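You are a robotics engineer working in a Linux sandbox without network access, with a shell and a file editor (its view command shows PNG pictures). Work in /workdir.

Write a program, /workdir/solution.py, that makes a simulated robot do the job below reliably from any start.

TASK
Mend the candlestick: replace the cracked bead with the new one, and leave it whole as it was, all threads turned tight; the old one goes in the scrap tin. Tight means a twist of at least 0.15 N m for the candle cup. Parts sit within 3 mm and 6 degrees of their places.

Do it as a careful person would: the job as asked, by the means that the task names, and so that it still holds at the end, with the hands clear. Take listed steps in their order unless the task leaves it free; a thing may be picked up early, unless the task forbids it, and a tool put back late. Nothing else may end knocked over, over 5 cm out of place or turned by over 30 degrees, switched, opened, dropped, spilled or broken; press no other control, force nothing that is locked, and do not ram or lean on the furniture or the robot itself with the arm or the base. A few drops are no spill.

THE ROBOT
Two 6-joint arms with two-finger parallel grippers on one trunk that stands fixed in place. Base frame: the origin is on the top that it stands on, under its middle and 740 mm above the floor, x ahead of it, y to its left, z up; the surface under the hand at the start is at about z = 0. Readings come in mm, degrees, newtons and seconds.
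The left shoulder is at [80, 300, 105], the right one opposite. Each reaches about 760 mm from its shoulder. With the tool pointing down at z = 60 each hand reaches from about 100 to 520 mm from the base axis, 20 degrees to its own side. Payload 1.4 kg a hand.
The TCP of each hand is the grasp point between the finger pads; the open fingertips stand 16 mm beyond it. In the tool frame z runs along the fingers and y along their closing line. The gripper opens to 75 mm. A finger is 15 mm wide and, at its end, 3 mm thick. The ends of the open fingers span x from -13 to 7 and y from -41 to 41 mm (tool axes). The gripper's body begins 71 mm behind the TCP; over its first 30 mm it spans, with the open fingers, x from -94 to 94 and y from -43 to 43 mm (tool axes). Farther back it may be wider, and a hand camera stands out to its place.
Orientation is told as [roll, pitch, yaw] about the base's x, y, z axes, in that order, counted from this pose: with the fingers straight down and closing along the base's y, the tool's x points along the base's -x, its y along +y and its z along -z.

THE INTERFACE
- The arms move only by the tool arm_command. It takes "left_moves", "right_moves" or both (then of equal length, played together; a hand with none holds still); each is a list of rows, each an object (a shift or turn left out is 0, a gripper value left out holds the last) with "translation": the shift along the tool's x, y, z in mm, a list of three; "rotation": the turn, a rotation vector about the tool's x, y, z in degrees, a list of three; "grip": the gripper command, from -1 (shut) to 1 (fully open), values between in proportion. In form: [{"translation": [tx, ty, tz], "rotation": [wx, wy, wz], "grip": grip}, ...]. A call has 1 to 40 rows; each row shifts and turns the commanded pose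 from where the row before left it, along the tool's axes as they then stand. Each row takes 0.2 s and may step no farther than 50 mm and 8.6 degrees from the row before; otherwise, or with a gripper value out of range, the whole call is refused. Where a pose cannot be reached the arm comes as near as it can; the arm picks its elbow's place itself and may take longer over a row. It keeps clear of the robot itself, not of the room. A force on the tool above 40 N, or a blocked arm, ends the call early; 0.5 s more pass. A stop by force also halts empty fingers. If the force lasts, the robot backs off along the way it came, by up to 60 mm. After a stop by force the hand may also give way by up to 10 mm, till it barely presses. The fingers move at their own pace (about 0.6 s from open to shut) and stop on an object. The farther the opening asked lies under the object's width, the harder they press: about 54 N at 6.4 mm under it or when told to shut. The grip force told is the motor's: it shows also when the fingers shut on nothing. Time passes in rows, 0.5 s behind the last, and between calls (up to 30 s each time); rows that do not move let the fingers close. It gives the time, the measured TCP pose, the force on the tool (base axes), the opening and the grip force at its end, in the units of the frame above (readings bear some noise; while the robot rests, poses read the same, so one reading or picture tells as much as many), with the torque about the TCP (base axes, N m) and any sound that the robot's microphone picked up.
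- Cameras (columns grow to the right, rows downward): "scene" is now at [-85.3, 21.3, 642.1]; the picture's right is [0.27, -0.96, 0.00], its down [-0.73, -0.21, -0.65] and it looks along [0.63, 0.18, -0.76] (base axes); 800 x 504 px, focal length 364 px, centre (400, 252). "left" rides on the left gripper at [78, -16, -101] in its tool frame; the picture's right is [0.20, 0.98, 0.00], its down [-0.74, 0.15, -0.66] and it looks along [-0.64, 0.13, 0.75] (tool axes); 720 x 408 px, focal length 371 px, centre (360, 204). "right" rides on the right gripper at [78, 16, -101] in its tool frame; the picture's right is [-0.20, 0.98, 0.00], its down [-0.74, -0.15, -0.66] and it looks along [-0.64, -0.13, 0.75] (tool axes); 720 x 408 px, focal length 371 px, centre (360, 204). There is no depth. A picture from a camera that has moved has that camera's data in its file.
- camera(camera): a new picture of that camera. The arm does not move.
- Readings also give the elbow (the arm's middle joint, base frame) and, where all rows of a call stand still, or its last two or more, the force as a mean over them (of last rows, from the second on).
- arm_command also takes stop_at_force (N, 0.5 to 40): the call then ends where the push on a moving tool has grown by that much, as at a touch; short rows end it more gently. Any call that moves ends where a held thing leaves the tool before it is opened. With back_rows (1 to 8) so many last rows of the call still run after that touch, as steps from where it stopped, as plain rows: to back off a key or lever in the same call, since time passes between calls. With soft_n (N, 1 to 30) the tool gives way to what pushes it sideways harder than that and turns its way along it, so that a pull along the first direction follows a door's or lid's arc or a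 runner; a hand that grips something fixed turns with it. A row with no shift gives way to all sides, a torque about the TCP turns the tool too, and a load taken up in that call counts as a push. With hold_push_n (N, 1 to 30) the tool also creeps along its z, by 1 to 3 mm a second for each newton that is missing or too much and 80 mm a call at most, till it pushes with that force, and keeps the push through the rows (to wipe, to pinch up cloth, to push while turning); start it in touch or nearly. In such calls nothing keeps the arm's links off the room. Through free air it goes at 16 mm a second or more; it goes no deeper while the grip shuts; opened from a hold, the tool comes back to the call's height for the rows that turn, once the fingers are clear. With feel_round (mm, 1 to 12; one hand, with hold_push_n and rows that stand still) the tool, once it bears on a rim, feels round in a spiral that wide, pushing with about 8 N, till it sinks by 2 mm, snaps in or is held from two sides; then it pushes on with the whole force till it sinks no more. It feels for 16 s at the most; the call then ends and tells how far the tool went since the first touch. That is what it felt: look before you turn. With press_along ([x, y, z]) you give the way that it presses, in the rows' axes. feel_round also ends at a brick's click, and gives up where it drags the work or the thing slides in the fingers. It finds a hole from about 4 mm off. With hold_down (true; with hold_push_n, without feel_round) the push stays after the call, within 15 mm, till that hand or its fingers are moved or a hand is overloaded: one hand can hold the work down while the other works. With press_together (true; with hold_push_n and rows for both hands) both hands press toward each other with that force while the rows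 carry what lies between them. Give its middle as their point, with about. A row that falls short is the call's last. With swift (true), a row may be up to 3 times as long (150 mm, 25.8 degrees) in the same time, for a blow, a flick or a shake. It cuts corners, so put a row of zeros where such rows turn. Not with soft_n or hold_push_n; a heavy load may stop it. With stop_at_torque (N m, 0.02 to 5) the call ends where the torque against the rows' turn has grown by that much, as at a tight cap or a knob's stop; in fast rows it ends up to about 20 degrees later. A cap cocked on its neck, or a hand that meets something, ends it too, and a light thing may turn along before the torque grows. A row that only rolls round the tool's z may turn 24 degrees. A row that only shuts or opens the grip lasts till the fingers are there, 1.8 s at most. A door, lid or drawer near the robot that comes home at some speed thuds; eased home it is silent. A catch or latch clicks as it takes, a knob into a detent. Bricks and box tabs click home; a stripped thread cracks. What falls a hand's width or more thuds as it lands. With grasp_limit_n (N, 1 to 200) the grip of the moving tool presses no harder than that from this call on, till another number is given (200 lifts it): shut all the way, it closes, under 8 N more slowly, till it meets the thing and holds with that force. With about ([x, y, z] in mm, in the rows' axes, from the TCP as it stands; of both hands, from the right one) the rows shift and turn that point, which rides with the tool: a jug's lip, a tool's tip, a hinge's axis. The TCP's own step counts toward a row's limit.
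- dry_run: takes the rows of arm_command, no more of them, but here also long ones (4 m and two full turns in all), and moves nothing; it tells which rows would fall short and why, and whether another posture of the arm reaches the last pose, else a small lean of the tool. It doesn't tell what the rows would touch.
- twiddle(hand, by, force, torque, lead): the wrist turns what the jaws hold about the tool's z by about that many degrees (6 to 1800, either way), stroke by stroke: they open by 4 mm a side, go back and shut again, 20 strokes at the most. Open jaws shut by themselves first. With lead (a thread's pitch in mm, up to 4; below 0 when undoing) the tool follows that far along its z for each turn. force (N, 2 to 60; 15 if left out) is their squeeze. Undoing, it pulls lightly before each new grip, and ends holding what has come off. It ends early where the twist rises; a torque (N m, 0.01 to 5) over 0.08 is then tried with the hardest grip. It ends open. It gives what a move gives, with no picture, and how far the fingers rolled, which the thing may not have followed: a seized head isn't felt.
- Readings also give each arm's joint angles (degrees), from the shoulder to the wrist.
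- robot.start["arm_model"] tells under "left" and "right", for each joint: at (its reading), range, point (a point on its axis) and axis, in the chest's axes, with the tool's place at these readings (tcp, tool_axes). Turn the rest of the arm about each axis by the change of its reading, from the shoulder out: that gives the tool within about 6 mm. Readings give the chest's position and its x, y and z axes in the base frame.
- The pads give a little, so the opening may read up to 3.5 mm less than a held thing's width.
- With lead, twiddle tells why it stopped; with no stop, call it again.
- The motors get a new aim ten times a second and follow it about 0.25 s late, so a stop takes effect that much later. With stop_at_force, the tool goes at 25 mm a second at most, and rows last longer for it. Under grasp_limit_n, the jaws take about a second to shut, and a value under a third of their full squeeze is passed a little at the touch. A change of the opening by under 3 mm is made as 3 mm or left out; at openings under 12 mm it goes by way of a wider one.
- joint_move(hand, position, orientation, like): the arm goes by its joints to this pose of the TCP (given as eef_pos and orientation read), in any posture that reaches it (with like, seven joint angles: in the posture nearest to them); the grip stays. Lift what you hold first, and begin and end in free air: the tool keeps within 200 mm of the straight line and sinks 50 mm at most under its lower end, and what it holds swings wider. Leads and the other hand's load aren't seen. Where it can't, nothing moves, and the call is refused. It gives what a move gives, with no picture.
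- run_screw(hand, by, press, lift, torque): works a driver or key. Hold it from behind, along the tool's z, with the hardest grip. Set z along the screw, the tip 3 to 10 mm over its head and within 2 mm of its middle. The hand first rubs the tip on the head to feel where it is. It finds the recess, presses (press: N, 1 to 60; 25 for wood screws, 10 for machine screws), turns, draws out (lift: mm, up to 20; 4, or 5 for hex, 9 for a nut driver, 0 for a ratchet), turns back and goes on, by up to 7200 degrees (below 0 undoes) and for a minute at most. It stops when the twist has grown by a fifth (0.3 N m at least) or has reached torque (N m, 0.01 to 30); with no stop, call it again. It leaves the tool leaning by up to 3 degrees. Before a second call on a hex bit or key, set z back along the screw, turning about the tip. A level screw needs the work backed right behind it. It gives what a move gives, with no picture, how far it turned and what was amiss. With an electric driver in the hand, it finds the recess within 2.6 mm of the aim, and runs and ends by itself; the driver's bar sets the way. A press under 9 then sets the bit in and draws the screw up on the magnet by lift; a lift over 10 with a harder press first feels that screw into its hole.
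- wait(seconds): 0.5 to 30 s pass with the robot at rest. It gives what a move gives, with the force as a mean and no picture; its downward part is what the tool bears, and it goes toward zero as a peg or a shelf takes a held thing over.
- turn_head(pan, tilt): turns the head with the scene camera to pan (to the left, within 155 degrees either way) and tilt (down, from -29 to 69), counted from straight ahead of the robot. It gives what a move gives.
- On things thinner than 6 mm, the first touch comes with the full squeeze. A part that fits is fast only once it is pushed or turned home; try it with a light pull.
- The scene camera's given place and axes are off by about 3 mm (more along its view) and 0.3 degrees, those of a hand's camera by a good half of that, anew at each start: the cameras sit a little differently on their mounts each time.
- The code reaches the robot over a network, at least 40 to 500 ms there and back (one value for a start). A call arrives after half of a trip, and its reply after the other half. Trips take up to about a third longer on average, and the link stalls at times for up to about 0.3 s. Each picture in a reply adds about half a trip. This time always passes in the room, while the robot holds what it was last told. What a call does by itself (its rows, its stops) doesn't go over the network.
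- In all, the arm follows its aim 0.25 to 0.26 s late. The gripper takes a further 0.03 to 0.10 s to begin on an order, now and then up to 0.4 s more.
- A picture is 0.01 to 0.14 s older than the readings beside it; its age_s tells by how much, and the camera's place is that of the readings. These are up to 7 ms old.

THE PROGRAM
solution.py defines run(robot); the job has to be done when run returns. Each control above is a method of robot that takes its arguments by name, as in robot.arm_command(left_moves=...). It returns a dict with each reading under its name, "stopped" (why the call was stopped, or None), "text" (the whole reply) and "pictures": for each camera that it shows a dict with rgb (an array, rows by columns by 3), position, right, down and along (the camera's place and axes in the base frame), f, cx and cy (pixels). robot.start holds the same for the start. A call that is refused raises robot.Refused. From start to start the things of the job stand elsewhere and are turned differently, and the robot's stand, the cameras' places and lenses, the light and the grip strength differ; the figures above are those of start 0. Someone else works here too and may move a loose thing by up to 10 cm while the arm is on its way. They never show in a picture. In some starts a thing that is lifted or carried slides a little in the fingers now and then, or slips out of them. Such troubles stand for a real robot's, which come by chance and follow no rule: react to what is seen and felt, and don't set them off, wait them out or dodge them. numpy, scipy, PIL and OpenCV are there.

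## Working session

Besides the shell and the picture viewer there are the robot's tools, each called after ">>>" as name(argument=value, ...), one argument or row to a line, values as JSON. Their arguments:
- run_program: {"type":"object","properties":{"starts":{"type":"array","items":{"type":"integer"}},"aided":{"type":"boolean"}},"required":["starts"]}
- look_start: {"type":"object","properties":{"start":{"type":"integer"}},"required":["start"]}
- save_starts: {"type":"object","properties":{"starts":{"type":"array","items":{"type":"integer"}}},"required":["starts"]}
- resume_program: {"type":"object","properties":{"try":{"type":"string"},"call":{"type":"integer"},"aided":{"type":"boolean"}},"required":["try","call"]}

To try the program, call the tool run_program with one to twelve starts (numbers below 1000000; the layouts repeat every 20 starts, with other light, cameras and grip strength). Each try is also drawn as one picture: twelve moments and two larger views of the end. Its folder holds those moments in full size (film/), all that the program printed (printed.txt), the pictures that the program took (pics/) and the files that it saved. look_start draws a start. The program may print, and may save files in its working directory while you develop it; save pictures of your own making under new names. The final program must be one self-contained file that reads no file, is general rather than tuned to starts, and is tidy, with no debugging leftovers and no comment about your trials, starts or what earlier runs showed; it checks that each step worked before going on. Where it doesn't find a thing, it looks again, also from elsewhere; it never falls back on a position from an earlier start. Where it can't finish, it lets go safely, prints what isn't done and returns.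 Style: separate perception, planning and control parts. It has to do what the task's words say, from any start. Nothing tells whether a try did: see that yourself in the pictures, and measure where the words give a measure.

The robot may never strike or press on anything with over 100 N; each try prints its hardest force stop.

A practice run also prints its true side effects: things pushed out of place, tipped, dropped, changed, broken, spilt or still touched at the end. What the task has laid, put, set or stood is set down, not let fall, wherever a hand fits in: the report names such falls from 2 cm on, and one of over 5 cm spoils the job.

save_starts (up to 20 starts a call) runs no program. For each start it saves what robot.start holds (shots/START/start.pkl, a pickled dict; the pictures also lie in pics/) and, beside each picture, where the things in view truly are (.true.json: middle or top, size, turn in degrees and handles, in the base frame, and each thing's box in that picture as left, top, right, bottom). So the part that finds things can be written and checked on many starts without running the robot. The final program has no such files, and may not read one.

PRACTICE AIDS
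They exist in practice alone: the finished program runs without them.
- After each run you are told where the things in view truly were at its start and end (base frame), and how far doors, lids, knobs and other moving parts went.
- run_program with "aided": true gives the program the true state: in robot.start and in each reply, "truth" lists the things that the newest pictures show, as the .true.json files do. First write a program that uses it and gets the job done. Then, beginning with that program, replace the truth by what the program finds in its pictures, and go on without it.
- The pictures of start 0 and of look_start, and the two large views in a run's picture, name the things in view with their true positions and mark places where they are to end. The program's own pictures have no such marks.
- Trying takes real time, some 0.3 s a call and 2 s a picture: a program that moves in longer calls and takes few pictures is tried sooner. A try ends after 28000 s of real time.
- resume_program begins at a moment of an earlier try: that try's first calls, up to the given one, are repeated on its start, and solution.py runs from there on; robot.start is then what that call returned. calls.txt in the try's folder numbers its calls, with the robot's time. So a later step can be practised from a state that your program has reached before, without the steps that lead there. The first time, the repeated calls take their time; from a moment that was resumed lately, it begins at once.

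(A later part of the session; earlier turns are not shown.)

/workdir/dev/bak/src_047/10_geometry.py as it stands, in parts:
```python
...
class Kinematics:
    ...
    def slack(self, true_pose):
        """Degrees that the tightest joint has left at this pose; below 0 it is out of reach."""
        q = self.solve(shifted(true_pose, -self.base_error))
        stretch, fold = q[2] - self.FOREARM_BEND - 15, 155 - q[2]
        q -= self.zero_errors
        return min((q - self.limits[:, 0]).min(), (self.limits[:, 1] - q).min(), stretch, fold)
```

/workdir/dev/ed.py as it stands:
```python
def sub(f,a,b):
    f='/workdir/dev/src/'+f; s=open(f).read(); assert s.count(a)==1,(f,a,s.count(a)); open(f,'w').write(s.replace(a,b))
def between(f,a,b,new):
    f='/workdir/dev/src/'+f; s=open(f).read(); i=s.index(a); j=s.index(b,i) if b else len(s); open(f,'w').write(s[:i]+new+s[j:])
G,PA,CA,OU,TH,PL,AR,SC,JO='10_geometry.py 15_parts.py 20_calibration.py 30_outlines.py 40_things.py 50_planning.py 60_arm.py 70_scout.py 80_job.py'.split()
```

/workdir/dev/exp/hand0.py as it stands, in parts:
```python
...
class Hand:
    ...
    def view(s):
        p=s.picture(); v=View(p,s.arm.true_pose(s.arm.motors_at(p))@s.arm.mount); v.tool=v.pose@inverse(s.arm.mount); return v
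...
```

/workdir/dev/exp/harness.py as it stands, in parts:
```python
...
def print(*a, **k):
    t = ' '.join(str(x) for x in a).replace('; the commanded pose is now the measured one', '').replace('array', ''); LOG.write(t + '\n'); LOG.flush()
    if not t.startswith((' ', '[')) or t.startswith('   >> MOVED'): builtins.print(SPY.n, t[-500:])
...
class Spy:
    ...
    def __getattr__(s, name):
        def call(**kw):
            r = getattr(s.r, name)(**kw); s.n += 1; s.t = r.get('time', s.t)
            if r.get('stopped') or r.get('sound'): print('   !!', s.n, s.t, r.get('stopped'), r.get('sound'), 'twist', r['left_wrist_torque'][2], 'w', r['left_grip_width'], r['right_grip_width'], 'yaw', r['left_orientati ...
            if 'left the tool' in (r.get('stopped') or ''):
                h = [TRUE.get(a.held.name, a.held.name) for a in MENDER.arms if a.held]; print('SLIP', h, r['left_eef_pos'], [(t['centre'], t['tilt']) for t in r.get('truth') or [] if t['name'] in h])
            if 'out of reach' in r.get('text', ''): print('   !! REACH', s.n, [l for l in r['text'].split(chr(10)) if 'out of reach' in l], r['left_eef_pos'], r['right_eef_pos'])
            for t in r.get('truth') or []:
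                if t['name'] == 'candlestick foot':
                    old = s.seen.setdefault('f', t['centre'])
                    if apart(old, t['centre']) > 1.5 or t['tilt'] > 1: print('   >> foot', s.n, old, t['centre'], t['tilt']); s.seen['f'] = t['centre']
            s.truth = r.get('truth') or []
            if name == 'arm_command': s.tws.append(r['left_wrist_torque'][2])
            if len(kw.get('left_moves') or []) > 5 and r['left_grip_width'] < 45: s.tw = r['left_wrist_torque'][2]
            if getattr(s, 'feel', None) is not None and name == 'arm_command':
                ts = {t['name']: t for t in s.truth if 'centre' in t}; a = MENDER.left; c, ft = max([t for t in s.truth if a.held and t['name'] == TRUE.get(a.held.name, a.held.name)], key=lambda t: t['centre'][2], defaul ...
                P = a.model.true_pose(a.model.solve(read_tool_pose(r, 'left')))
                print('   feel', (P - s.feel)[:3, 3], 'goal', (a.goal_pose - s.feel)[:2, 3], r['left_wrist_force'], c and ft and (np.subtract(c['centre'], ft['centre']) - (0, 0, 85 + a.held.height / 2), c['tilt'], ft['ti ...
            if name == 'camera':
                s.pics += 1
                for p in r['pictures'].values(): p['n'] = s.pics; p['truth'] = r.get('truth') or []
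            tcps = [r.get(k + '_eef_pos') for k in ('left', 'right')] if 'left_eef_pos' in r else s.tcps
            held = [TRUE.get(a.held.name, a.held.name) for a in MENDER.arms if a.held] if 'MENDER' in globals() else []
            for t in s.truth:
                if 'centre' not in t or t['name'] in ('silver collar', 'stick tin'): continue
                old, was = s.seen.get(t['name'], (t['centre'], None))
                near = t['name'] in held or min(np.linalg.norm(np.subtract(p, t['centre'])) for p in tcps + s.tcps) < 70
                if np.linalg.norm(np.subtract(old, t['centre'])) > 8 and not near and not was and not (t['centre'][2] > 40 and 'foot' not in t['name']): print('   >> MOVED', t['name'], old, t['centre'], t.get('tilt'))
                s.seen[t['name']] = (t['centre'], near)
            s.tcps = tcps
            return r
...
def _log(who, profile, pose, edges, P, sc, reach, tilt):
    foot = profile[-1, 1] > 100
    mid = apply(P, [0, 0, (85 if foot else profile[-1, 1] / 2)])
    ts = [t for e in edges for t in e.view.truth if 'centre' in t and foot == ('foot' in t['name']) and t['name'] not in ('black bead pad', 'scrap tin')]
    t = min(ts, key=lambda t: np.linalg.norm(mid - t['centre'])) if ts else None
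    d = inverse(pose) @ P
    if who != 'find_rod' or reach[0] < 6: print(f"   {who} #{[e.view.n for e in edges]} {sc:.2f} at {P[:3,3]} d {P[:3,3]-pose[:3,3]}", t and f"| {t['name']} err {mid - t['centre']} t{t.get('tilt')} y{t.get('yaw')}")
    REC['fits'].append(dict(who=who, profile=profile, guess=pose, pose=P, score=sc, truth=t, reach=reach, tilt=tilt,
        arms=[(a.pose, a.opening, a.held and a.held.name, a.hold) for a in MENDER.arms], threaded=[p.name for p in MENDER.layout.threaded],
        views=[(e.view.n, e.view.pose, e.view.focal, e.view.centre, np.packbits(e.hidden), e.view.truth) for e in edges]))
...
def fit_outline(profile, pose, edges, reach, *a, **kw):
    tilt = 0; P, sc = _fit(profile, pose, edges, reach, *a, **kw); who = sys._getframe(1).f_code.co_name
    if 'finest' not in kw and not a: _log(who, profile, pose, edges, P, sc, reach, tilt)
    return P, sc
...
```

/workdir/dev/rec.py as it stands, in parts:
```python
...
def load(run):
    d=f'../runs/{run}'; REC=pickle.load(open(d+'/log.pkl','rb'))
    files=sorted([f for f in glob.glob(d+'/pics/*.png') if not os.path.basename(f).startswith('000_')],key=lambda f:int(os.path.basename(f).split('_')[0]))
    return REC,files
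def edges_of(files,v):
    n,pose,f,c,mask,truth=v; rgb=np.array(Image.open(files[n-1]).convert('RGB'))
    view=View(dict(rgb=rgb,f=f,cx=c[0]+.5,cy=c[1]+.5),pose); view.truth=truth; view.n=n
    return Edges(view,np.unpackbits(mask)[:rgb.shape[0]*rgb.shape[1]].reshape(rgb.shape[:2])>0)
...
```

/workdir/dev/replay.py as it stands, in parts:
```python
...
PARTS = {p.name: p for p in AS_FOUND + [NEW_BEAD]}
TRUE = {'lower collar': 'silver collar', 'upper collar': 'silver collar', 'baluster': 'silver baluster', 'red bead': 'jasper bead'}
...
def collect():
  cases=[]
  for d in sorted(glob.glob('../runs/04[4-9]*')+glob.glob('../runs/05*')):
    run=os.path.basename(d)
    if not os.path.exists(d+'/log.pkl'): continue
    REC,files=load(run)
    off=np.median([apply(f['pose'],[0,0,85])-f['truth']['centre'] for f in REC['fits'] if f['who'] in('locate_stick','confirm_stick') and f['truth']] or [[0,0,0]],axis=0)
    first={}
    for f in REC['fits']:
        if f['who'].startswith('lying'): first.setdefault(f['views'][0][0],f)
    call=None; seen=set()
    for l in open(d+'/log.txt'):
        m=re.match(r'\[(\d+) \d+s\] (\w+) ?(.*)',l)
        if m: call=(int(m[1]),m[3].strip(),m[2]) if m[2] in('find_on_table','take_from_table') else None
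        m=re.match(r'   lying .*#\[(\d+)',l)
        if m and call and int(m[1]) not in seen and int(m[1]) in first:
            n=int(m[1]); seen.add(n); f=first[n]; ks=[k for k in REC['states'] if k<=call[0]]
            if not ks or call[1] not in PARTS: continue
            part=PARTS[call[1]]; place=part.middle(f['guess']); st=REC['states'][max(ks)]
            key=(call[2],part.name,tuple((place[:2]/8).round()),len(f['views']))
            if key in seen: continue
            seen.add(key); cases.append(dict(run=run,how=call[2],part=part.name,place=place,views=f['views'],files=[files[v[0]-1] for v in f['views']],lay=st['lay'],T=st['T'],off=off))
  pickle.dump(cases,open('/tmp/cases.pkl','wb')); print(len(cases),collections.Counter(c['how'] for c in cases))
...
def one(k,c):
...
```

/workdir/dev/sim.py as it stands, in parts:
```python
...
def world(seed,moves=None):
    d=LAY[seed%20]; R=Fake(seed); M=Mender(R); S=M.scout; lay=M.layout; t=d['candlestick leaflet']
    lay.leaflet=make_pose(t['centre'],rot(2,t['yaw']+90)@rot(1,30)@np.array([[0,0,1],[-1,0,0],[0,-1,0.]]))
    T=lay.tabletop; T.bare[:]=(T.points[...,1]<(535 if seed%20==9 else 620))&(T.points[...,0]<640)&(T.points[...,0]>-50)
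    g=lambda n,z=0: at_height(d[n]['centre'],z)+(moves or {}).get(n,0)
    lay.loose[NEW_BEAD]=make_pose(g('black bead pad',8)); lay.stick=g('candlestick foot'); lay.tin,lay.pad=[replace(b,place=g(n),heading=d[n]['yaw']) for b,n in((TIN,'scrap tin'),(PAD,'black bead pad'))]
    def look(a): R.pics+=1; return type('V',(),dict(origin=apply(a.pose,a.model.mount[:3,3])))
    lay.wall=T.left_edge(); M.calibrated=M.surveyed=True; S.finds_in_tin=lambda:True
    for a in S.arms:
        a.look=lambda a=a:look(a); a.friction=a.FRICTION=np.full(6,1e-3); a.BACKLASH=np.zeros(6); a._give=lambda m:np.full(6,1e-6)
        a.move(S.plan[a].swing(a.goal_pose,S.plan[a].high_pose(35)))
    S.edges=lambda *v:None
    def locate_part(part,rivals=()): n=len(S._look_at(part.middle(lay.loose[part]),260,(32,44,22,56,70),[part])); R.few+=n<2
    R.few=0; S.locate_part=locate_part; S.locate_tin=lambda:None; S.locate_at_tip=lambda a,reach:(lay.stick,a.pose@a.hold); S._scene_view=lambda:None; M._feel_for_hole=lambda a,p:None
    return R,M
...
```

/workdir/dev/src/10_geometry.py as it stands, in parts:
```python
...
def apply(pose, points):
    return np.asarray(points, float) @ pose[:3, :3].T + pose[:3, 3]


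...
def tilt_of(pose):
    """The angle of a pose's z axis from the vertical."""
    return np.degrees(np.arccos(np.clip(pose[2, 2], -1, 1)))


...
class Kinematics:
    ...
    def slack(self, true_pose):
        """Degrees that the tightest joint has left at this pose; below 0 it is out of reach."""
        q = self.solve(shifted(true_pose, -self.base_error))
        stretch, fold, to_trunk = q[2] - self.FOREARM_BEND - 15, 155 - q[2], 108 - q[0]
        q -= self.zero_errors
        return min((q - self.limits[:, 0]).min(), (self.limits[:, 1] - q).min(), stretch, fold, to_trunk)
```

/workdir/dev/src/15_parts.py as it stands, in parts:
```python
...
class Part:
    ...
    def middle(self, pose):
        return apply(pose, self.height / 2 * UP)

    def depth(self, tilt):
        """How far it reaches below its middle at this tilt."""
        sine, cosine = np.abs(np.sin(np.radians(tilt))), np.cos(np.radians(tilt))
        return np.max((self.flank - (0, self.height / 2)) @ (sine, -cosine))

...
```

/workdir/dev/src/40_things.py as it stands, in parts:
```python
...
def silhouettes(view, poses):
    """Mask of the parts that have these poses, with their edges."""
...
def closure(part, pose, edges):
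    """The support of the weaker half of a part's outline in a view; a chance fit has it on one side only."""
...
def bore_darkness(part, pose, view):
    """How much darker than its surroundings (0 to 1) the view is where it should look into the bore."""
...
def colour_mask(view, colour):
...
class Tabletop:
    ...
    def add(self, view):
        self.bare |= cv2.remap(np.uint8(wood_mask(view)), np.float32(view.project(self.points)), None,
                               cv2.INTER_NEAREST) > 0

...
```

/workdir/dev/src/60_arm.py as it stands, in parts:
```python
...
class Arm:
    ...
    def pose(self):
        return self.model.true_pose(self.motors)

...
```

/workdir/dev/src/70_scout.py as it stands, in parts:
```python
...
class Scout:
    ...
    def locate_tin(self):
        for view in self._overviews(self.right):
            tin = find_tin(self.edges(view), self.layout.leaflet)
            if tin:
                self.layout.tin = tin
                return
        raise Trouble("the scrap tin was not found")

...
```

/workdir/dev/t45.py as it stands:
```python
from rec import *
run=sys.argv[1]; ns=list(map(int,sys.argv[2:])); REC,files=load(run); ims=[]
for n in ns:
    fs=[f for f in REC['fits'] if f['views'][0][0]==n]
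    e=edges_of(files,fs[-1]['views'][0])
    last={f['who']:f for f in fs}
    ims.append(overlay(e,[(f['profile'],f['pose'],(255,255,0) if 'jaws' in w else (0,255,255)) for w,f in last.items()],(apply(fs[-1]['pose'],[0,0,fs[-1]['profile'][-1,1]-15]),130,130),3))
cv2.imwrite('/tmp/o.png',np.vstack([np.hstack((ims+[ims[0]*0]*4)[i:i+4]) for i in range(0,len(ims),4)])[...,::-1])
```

```bash
cd /workdir/dev; cat > /tmp/e.py <<'E'
from ed import *
sub(G,"stretch, fold, to_trunk = q[2] - self.FOREARM_BEND - 15, 155 - q[2], 108 - q[0]","stretch, fold = q[2] - self.FOREARM_BEND - 15, 155 - q[2]")
sub(G,".min(), stretch, fold, to_trunk)",".min(), stretch, fold)")
E
PYTHONPATH=. python /tmp/e.py
cat > t66.py <<'E'
from replay import *
# features of logged fits of lying parts
rows=[]
runs=sorted(glob.glob('../runs/04[5-7]*')+glob.glob('../runs/05[2-9]*'))[int(sys.argv[1])::2]
for d in runs:
    run=os.path.basename(d)
    if not os.path.exists(d+'/log.pkl'): continue
    REC,files=load(run)
    off=np.median([apply(f['pose'],[0,0,85])-f['truth']['centre'] for f in REC['fits'] if f['who'] in('locate_stick','confirm_stick') and f['truth']] or [[0,0,0]],axis=0)
    seen=set(); cache={}
    for f in REC['fits']:
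        if not f['who'].startswith('lying') or f['tilt'] not in PARTS: continue
        part=PARTS[f['tilt']]; pose=f['pose']; mid=part.middle(pose); ns=tuple(v[0] for v in f['views'])
        key=(part.name,ns,tuple((mid/10).round()),round(tilt_of(pose)/30))
        if key in seen or abs(mid[2]-part.depth(tilt_of(pose))-3)>19 or (run[:3]>'046' and f['score']<.08): continue
        seen.add(key)
        if ns not in cache: cache={ns:[edges_of(files,v) for v in f['views']]}
        edges=cache[ns]; ts=[t for v in f['views'] for t in v[5] if 'centre' in t and t['name'] not in('stick tin','scrap tin','black bead pad','candlestick leaflet','candlestick foot')]
        t=min(ts,key=lambda t:np.linalg.norm(mid-off-t['centre']),default=None); err=t and np.linalg.norm(mid-off-t['centre'])
        lab='none' if not t or err>25 else 'other' if t['name']!=TRUE.get(part.name,part.name) else 'true' if err<11 and (part.colour!='silver' or min(abs(tilt_of(pose)-t['tilt']),abs(180-tilt_of(pose)-t['tilt']) if 'collar' in part.name else 99)<16) else 'poor'
        fits=[fit_outline(part.profile, pose, [one], (3, 3, 0), one.view.pose[:3, :3], 0.5) for one in edges]
        bodies = [silhouettes(one.view, {part: pose}) & ~one.hidden for one in edges]
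        share = np.mean([np.sum(colour_mask(one.view, part.colour)[body]) / (body.sum() + 1) for one, body in zip(edges, bodies)])
        rows.append(dict(run=run,ns=ns,part=part.name,lab=lab,tilt=tilt_of(pose),mid=mid,sup=[s for _,s in fits],clo=[closure(part,p,o) for (p,_),o in zip(fits,edges)],bore=[bore_darkness(part,p,o.view) for (p,_),o in zip(fits,edges)],share=share,hover=mid[2]-part.depth(tilt_of(pose))))
pickle.dump(rows,open(f'/tmp/feat{sys.argv[1]}.pkl','wb')); print(len(rows))
E
time (./py t66.py 0 & ./py t66.py 1; wait); ./py t45.py 052_start65 85 86
```

```text
534
797
real	1m50.447s
user	2m55.814s
sys	0m7.212s
Traceback (most recent call last):
  File "/workdir/dev/t45.py", line 5, in <module>
    e=edges_of(files,fs[-1]['views'][0])
                     ~~^^^^
IndexError: list index out of range
```

View /tmp/o.png

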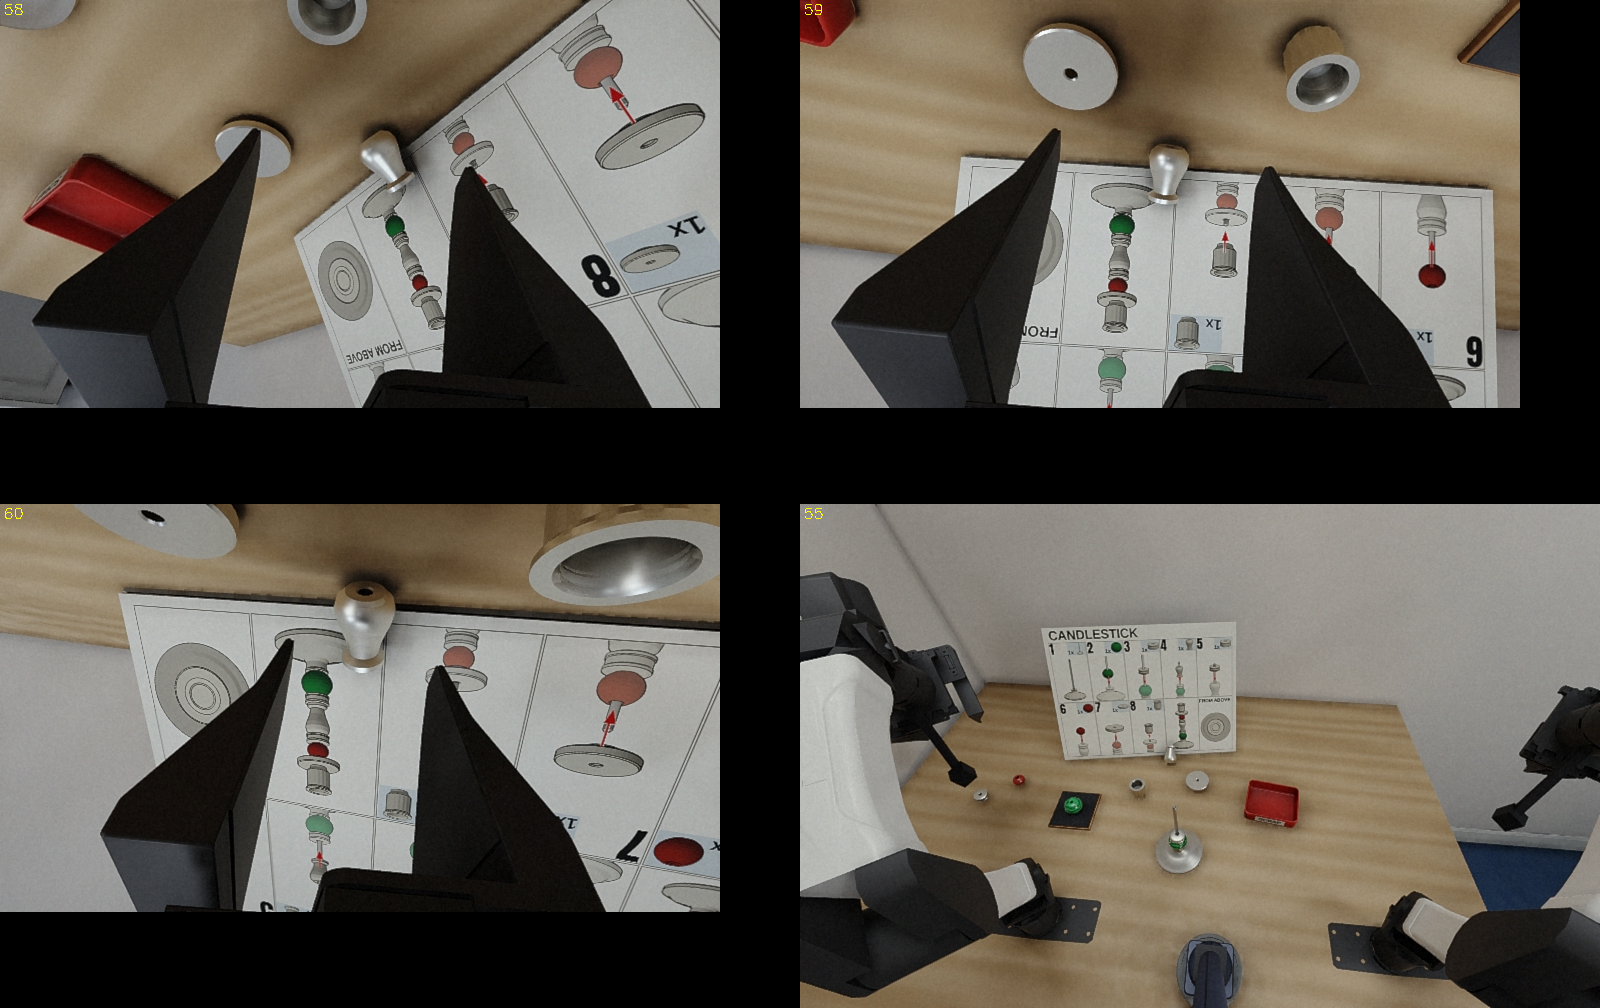

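```bash
cd /workdir; ls dev dev/src dev/exp dev/bak; wc -l dev/src/*.py
```

```text
dev:
ba.py
ba2.py
bak
base.py
e1.py
e2.py
ed.py
exp
fitm.py
fitm2.py
kin.py
lg.sh
lib.py
lyall.sh
mk.sh
mkr.sh
ov.py
plot.py
py
rec.py
replay.py
rpall.sh
sheet.py
sim.py
simall.sh
src
src_v1
st.py
t10.py
t11.py
t12.py
t13.py
t14.py
t15.py
t16.py
t17.py
t18.py
t19.py
t20.py
t21.py
t22.py
t23.py
t24.py
t25.py
t26.py
t27.py
t28.py
t29.py
t3.py
t30.py
t31.py
t32.py
t33.py
t34.py
t35.py
t36.py
t37.py
t38.py
t4.py
t40.py
t41.py
t42.py
t43.py
t44.py
t45.py
t46.py
t47.py
t48.py
t49.py
t5.py
t50.py
t51.py
t52.py
t53.py
t54.py
t55.py
t56.py
t57.py
t58.py
t59.py
t6.py
t60.py
t61.py
t62.py
t63.py
t64.py
t65.py
t66.py
t7.py
t8.py
t9.py
t_cal.py
t_tip.py
t_tip2.py
x.sh
x2.sh

dev/bak:
harness_042.py
src_042
src_043
src_045
src_046
src_047
src_052

dev/exp:
c2.py
common.py
drops.py
e10.py
e11.py
e12.py
e13.py
e14.py
e15.py
e16.py
e17.py
e18.py
e3.py
e4.py
e5.py
e6.py
e7.py
e8.py
e9.py
hand0.py
harness.py
x_few.py
x_one.py
x_probe.py
x_stuck.py
x_tight.py

dev/src:
10_geometry.py
15_parts.py
20_calibration.py
30_outlines.py
40_things.py
50_planning.py
60_arm.py
70_scout.py
80_job.py
   193 dev/src/10_geometry.py
   121 dev/src/15_parts.py
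   300 dev/src/20_calibration.py
   131 dev/src/30_outlines.py
   255 dev/src/40_things.py
   418 dev/src/50_planning.py
   177 dev/src/60_arm.py
   301 dev/src/70_scout.py
   458 dev/src/80_job.py
  2354 total
```

```bash
cd /workdir/dev; cat src/80_job.py
```

```text
# ======================================================================================
# Control, part 3: the job.
# ======================================================================================


class Mender:
    """Takes the candlestick down to its cracked bead and builds it up again with the new one."""

    SQUEEZE = 30.0                                # N
    CLEAR_OF_ROD = ROD_TOP + 22
    SNUG, TIGHT = 0.12, 0.3                       # N m; the latter with the joints' friction, of about 0.07
    MOST_STEPS, MOST_TROUBLES = 120, 16

    def __init__(self, robot):
        self.robot, self.scout = robot, Scout(robot)
        self.left, self.right = self.arms = self.scout.arms
        self.layout, self.plan, self.go = self.scout.layout, self.scout.plan, self.scout.go
        self.calibrated = self.surveyed = self.scrapped = self.tight = self.done = False
        self.mishap = None                        # where the working hand was at the last trouble
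        self.taken_from = {}                      # for each part, the places from which it has been picked up
        self.grip_spoilt = False                  # the held part may have been twisted in the jaws

    def mend(self):
        troubles, troubled = 0, False
        for _ in range(self.MOST_STEPS):
            try:
                if troubled:
                    self.recover()
                self.next_step()
                troubled = False
            except (Trouble, self.robot.Refused) as trouble:
                print(f"Trouble: {trouble}.")
                troubles, troubled = troubles + 1, True
            if self.done or troubles == self.MOST_TROUBLES:
                break
        if self.done:
            print("The candlestick is mended, and the cracked bead is in the scrap tin.")
        else:
            self.give_up()

    def next_step(self):
        threaded, loose = self.layout.threaded, self.layout.loose
        wanted = None if OLD_BEAD in threaded or CUP in threaded else MENDED[len(threaded)]
        holder = next((arm for arm in self.arms if arm.held), None)
        missing = [part for part in [*MENDED, *[OLD_BEAD] * (not self.scrapped)] if part not in [*threaded, *loose]]
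        if not self.calibrated:
            self.scout.calibrate()
            self.calibrated = True
        elif not self.surveyed:
            self.scout.survey()
            self.surveyed = True
        elif holder and holder.held is OLD_BEAD:
            self.put_in_tin(holder)
        elif holder and holder.held is wanted and self._held_fit_for_rod(holder):
            self.thread_on(holder)
        elif holder:
            self.park(holder)
        elif missing:
            self.find(missing[0])
        elif threaded == AS_FOUND:
            self.unscrew_cup()
        elif OLD_BEAD in threaded:
            self.take_from_rod()
        elif not self.scrapped:
            self.take_from_table(OLD_BEAD)
        elif wanted:
            self.take_from_table(wanted)
        elif not self.tight:
            self.tighten_cup()
        else:
            self.inspect()

    def recover(self):
        """Brings both hands out into the open, and looks again at the candlestick."""
        self.mishap = min((arm.pose[:3, 3] for arm in self.arms), key=lambda place: place[2])
        idle, working = sorted(self.arms, key=lambda arm: arm.way_out is not None)
        with contextlib.suppress(Trouble):        # the working hand may stand in its way
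            self._withdraw(idle)
        self._withdraw(working)
        self._withdraw(idle)
        if self.surveyed:
            self.scout.check_stack()
            for arm in self.arms:
                self.scout.rest(arm)

    def find(self, part):
        if part is OLD_BEAD and self.scout.finds_in_tin():
            self.scrapped = True
        elif self.scout.finds_on_rod(part):
            self.layout.threaded.append(part)
        else:
            self.scout.find_on_table(part, self.mishap)
            self._pick_up(part)

    def inspect(self):
        self.scout.check_stack()
        for arm in self.arms:
            self.scout.rest(arm)
        self.scrapped = self.scout.finds_in_tin()
        for arm in self.arms:
            self.scout.rest(arm)
        self.tight = self.layout.threaded == MENDED
        self.done = self.tight and self.scrapped
        if not self.done:
            raise Trouble("the last look shows that the job is not complete")

    def give_up(self):
        """Sets down what is held, takes the hands away and tells what is left to do."""
        for arm, step in itertools.product(self.arms, (self._withdraw, self.park, self._withdraw)):
            with contextlib.suppress(Trouble, self.robot.Refused):
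                if arm.held or step == self._withdraw:
                    step(arm)
        undone = [f"the {part.name} is not on the rod" for part in MENDED if part not in self.layout.threaded]
        undone += ["the cracked bead is not in the scrap tin"] * (not self.scrapped)
        undone += ["the candle cup has not been turned tight"] * (not self.tight)
        print("Not done:", "; ".join(undone or ["the last look at the work"]) + ".")

    def _withdraw(self, arm):
        way_out, arm.way_out = arm.way_out, None
        if arm.held and not arm.still_holds():
            arm.held = None
        if way_out is not None:
            if not arm.held and arm.opening > 10:
                arm.set_jaws(arm.opening + 25)
            arm.push(way_out, 8)
        self.scout.rest(arm)

    # ---- taking and letting go

    def take_from_rod(self):
        layout = self.layout
        part, count = layout.threaded[-1], len(layout.threaded) - 1
        for less, arm in itertools.product((0, 3, 6), self._arms_for(part)):
            self.scout.rest(arm.other)
            hold = planned_hold(part, part.lean - less)
            heading = self._heading_at_rod(arm, part, hold, layout.seat(count))
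            if heading is not None:
                break
        else:
            raise Trouble(f"the hands have no room at the {part.name}")
        if arm is self.right:
            self.scout.locate_stick(arm)
            self.scout.rest(self.left)
        self.go(arm, off_rod(carrying(hold, layout.seat(count), heading)), jaw_opening(part, hold))
        self.scout.confirm_top(arm)
        self._grasp(arm, part, make_pose(layout.seat(count), rot(2, heading)), hold)
        self._lift_off_rod(arm, heading, 4)

    def take_from_table(self, part):
        self.scout.locate_part(part)
        self._pick_up(part)

    def _pick_up(self, part):
        loose, grips = self.layout.loose, {}
        if part is OLD_BEAD:
            loose[part] = part.posed(part.middle(loose[part]))
        for arm in self._arms_for(part):
            self.scout.rest(arm.other)
            grips[arm] = self.plan[arm].table_grip(part)
            if grips[arm][0] > -40:
                break
        arm = max(grips, key=lambda arm: grips[arm][0])
        _, heading, hold = grips[arm]
        if hold is None:
            raise Trouble(f"the hands have no room at the {part.name}")
        tilt, turn = as_gripped(part, loose[part], heading)

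        def taken():
            return part.posed(part.middle(loose[part]), tilt, heading + turn)

        self.scout.rest(arm.other)
        self.plan[arm].misses.append(taken() @ inverse(hold))
        self.go(arm, off_table(taken() @ inverse(hold)), jaw_opening(part, hold))
        self.scout.confirm_part(arm, part)
        self._grasp(arm, part, taken(), hold)
        self.plan[arm].misses.pop()
        self.taken_from.setdefault(part, []).append(part.middle(loose[part]))
        self.grip_spoilt = tilt_of(loose.pop(part)) > 15
        arm.way_out = lifted(arm.goal_pose)
        self.scout.leads = []
        self._leave(arm, 6)
        self._check_grip(arm)

    def park(self, arm):
        part = arm.held
        pose = self.plan[arm].parking_pose(part, arm.hold, self.taken_from.get(part, []))
        if pose is None:
            raise Trouble(f"there is no place to put the {part.name}")
        tool = pose @ inverse(arm.hold)
        self.go(arm, lifted(tool))
        self._set_down(arm, tool, jaw_opening(part, arm.hold))
        upright = tilt_of(pose) < 15
        self.layout.loose[part] = make_pose(at_height(pose[:3, 3], 0)) if upright else pose
        self._leave(arm)
        if upright:
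            self.scout.confirm_part(arm, part)

    def put_in_tin(self, arm):
        tin, hold = self.layout.tin, planned_hold(arm.held, 25)
        place = tin.place + (tin.floor + 1) * UP

        def poses_for(heading):
            return way_between(carrying(hold, place, heading), backed_off(carrying(hold, place, heading), 40, 55))

        heading = self.plan[arm].best_heading(place, poses_for, jaw_opening(arm.held, hold), ["table", tin])
        if heading is None:
            self.park(arm)
            return
        self.go(arm, poses_for(heading)[-1])
        if not shows_tin(self.scout.edges(arm.look()), place):
            self.scout.locate_tin()
            raise Trouble("the scrap tin is not where it was")
        self._set_down(arm, carrying(hold, place, heading), arm.opening + 12)
        self._leave(arm)
        self.scout.rest(arm)
        self.scrapped = self.scout.finds_in_tin()
        if not self.scrapped:
            raise Trouble("the cracked bead is not seen in the scrap tin")

    def thread_on(self, arm):
        part, layout, watcher = arm.held, self.layout, arm.other
        self.scout.rest(watcher)
        lowest = stack_height(layout.threaded) + part.slide
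        heading = self._heading_at_rod(arm, part, arm.hold, layout.stick + lowest * UP, watched=True)

        def over_foot(height):
            return carrying(arm.hold, layout.stick + height * UP, heading)

        watches = self.plan[watcher].watch_poses(over_foot(ROD_TOP - 12)) if heading is not None else []
        if not (heading is not None and self.scout.gets_to(arm, over_foot(self.CLEAR_OF_ROD))
                and any(self.scout.gets_to(watcher, watch, watcher.FULL_OPENING) for watch in watches)):
            self.grip_spoilt = True
            raise Trouble("the hands have no room at the candlestick")
        self._check_grip(arm)
        arm.way_out = arm.goal_pose
        for _ in range(4):
            arm.line(over_foot(ROD_TOP + 10), 4)
            layout.stick, pose = self.scout.locate_at_tip(arm, reach=13)
            arm.hold = inverse(arm.pose) @ pose
            if apart(pose[:3, 3], layout.stick) < 4.5:
                break
        arm.line(over_foot(ROD_TOP + 3), 2)
        arm.settle(0.8)
        self.grip_spoilt = True
        self._feel_for_hole(arm, over_foot(ROD_TOP))
        arm.push(over_foot(max(ROD_TOP - 12, lowest - 2)), 2)
        stick, pose = self.scout.locate_at_tip(arm, reach=5)
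        if apart(pose[:3, 3], stick) > 8 or pose[2, 3] - stick[2] > ROD_TOP - 2:
            raise Trouble(f"the {part.name} did not find the rod")
        self.scout.rest(watcher)
        arm.push(over_foot(lowest - 2), 4)
        self._check_grip(arm)
        if arm.pose[2, 3] > over_foot(stack_height(layout.threaded) + 16)[2, 3]:
            raise Trouble(f"the {part.name} did not go down the rod")
        layout.threaded.append(part)
        layout.cup_turns = THREAD_TURNS
        self._let_go(arm, off_rod, jaw_opening(part, arm.hold))
        self._leave(arm)
        self.scout.confirm_top(arm)

    def _feel_for_hole(self, arm, on_tip):
        """Rubs the held part lightly to and fro over the rod's tip until it sinks on to the rod."""
        arm.follow([shifted(on_tip, -z * UP) for z in (-1, 0, 1, 1, 1, 1)], press=[0, 0, 0, 1, 2.5, 4])
        angle, lag = heading_of(arm.pose[:3, 3] - on_tip[:3, 3]), 1.0
        sunk, sinking = (-2.5, 2.8) if arm.held is CUP else (-7, 4.5)
        for count, turn in enumerate([180, 160, 140, 170, 120] * 3):
            height = arm.pose[2, 3] - on_tip[2, 3]
            if apart(arm.pose[:3, 3], on_tip[:3, 3]) > 9:
                break
            if height < sunk:
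                return
            sunk = max(sunk, height - sinking)
            angle, radius = angle + turn, 2.8 + count / 10
            arm.push(shifted(on_tip, (radius + lag) * ahead(angle) + min(height, 0) * UP), 2.5, press=4)
            lag = np.clip(lag + 0.6 * (radius - (arm.pose - on_tip)[:3, 3] @ ahead(angle)), 0, 4.5)
        raise Trouble(f"the {arm.held.name} did not find the rod")

    def _held_fit_for_rod(self, arm):
        """Whether the fingers lean from the part's axis about as they must at the rod."""
        return abs(upright_lean(arm.hold) - arm.held.lean) < 8 and not self.grip_spoilt

    def _arms_for(self, part):
        """The hands in the order in which they are tried; the right one is at the tin's side."""
        return self.arms[::-1] if part is OLD_BEAD else self.arms

    def _heading_at_rod(self, arm, part, hold, seat, watched=False):
        def poses_for(heading):
            seated = carrying(hold, seat, heading)
            return [*way_between(seated, off_rod(seated)), carrying(hold, at_height(seat, self.CLEAR_OF_ROD), heading)]

        def blindness(heading):
            working = carrying(hold, at_height(seat, ROD_TOP - 12), heading)
            watch = next(self.plan[arm.other].watch_poses(working), None)
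            return 50 if watch is None else 80 * max(-ahead(heading_of(watch[:3, 2])) @ ahead(heading) - 0.6, 0)

        return self.plan[arm].best_heading(seat, poses_for, jaw_opening(part, hold), ["stack"],
                                           drawback=blindness if watched else None)

    def _grasp(self, arm, part, part_pose, hold):
        pose, arm.way_out = part_pose @ inverse(hold), arm.goal_pose
        away = arm.goal_pose[:3, 3] - pose[:3, 3]
        away -= pose[:3, 1] * (away @ pose[:3, 1])
        arm.line(shifted(pose, 0.6 * away))
        arm.line(shifted(pose, 0.2 * away))
        arm.line(pose, 3)
        arm.settle(1.2)
        self._close_on(arm, part, part_pose)

    def _close_on(self, arm, part, part_pose):
        hold = inverse(arm.pose) @ part_pose
        self._squeeze(arm, part, jaw_span(part, hold), self.SQUEEZE)
        hold[1, 3] -= part.middle(hold)[1]
        arm.held, arm.hold, self.grip_spoilt = part, hold, False

    def _squeeze(self, arm, part, span, force):
        """The jaws are not told to shut all the way, lest they seize the rod if the part slips out."""
        arm.set_jaws(span - 11, force)
        if not arm.grips(span):
            raise Trouble(f"the jaws missed the {part.name}")

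    def _check_grip(self, arm):
        if not arm.still_holds():
            raise Trouble(f"the {arm.held.name} slipped out of the jaws")

    def _lift_off_rod(self, arm, heading, step):
        self.layout.threaded.pop()
        arm.way_out = carrying(arm.hold, self.layout.stick + self.CLEAR_OF_ROD * UP, heading)
        self._leave(arm, step)
        self._check_grip(arm)

    def _set_down(self, arm, pose, opening):
        arm.way_out = arm.goal_pose
        arm.line(shifted(pose, 10 * UP), 7)
        self._check_grip(arm)
        for height in range(3, -8, -2):
            arm.push(shifted(pose, height * UP), 1.5)
            if arm.pose[2, 3] > arm.goal_pose[2, 3] + 2.5:
                break
        self._let_go(arm, off_table, opening)

    def _let_go(self, arm, stand_off, opening):
        arm.set_jaws(opening)
        arm.held, arm.way_out = None, stand_off(arm.goal_pose)

    def _leave(self, arm, step=8):
        arm.push(arm.way_out, step)
        arm.way_out = None

    # ---- the cup's thread

    def unscrew_cup(self):
        arm, layout = self.left, self.layout
        self._hold_foot(14)
        first, last = self._reach_for_cup()
        for _ in range(round(3 * THREAD_TURNS * 360 / (last - first))):
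            self._regrip_cup(first, self.SQUEEZE)
            layout.cup_turns += (last - first) / 360
            arm.follow(blend(arm.goal_pose, layout.cup_grip(last), 10, 7))
            if layout.cup_turns > THREAD_TURNS + 0.16 and self._cup_comes_off(last):
                self._lift_off_rod(arm, last, 2)
                self._release_foot()
                return
        raise Trouble("the candle cup does not come off")

    def _cup_comes_off(self, heading):
        """Tries the cup with a light pull, and is left holding it if it follows."""
        arm, pose = self.left, self.left.goal_pose
        self._close_on(arm, CUP, make_pose(self.layout.seat(len(MENDED) - 1), rot(2, heading)))
        arm.held = None
        arm.push(shifted(pose, 12 * UP), 2)
        if arm.pose[2, 3] > pose[2, 3] + 6:
            arm.held = CUP
        else:
            arm.push(pose, 3)
        return arm.held is CUP

    def tighten_cup(self):
        arm, layout = self.left, self.layout
        self.scout.rest(self.right)
        self.scout.locate_stick(arm)
        self._hold_foot(20)
        first, last = self._reach_for_cup()
        for _ in range(round(1.5 * THREAD_TURNS * 360 / (last - first))):
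            self._regrip_cup(last, 200)
            stopped = arm.turn_against(blend(arm.goal_pose, layout.cup_grip(first), 10, 6), 4, self.SNUG)
            layout.cup_turns -= (last - heading_of(arm.pose[:3, 2])) / 360
            if stopped:
                self.right.bear_down(20)
            if (stopped or arm.twist > self.TIGHT - 0.05) and self._turn_home(first, last):
                self.tight = True
                self._release_cup()
                self._release_foot()
                return
        raise Trouble("the candle cup does not get tight")

    def _turn_home(self, first, last, step=4):
        """Turns the cup on in small steps until the mean twist of the last ones tells that it is tight."""
        self._regrip_cup(last, 200)
        twists = []
        for turned in np.arange(step, last - first, step):
            self.left.follow([self.layout.cup_grip(last - turned)], press=4)
            self.layout.cup_turns -= step / 360
            twists.append(self.left.twist)
            if turned >= 20 and np.mean(twists[-4:]) > self.TIGHT - 0.0015 * max(turned - 40, 0):
                return True
        return False

    def _reach_for_cup(self):
        """Brings the open jaws round the cup, and gives the first and last heading of a stroke."""
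        arm, stroke = self.left, self.plan[self.left].stroke()
        if stroke is None:
            raise Trouble("the hand has no room to turn the candle cup")
        middle = np.mean(stroke)
        self.go(arm, off_rod(self.layout.cup_grip(middle)), 55)
        self.scout.confirm_top(arm)
        arm.way_out = arm.goal_pose
        arm.line(self.layout.cup_grip(middle), 6)
        return stroke

    def _regrip_cup(self, heading, force):
        self.left.set_jaws(50)
        self.left.move(blend(self.left.goal_pose, self.layout.cup_grip(heading), 10, 7.5))
        self._squeeze(self.left, CUP, 2 * CUP.radius, force)

    def _release_cup(self):
        arm = self.left
        arm.set_jaws(50)
        arm.move(blend(arm.goal_pose, self.layout.cup_grip(heading_of(arm.way_out[:3, 2])), 10, 7.5))
        self._leave(arm)

    def _hold_foot(self, force):
        arm = self.right
        self.scout.rest(self.left)
        stick = self.layout.stick
        heading = self.plan[arm].best_heading(
            stick, lambda h: [foot_press(stick, h, 24, 40), foot_press(stick, h, 75, 80)], 0, ["stack"],
            offsets=range(-20, 61, 10), usual=30)
        if heading is None:
            raise Trouble("the right hand has no room at the foot")
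        self.go(arm, foot_press(stick, heading, 75, 80), 0)
        stick, _ = self.scout.confirm_stick(arm, depth=12)
        arm.way_out = arm.goal_pose
        arm.line(foot_press(stick, heading, 32, 42))
        arm.line(foot_press(stick, heading, 24, 28), 4)
        arm.settle(1.2)
        arm.push(foot_press(stick, heading), 3)
        arm.bear_down(force)

    def _release_foot(self):
        arm = self.right
        arm.follow([arm.goal_pose] * 4, press=[10, 6, 3, 0])
        arm.push(backed_off(arm.goal_pose, 5, 15), 5)
        self._leave(arm)
        self.scout.rest(arm)


def run(robot):
    Mender(robot).mend()
```

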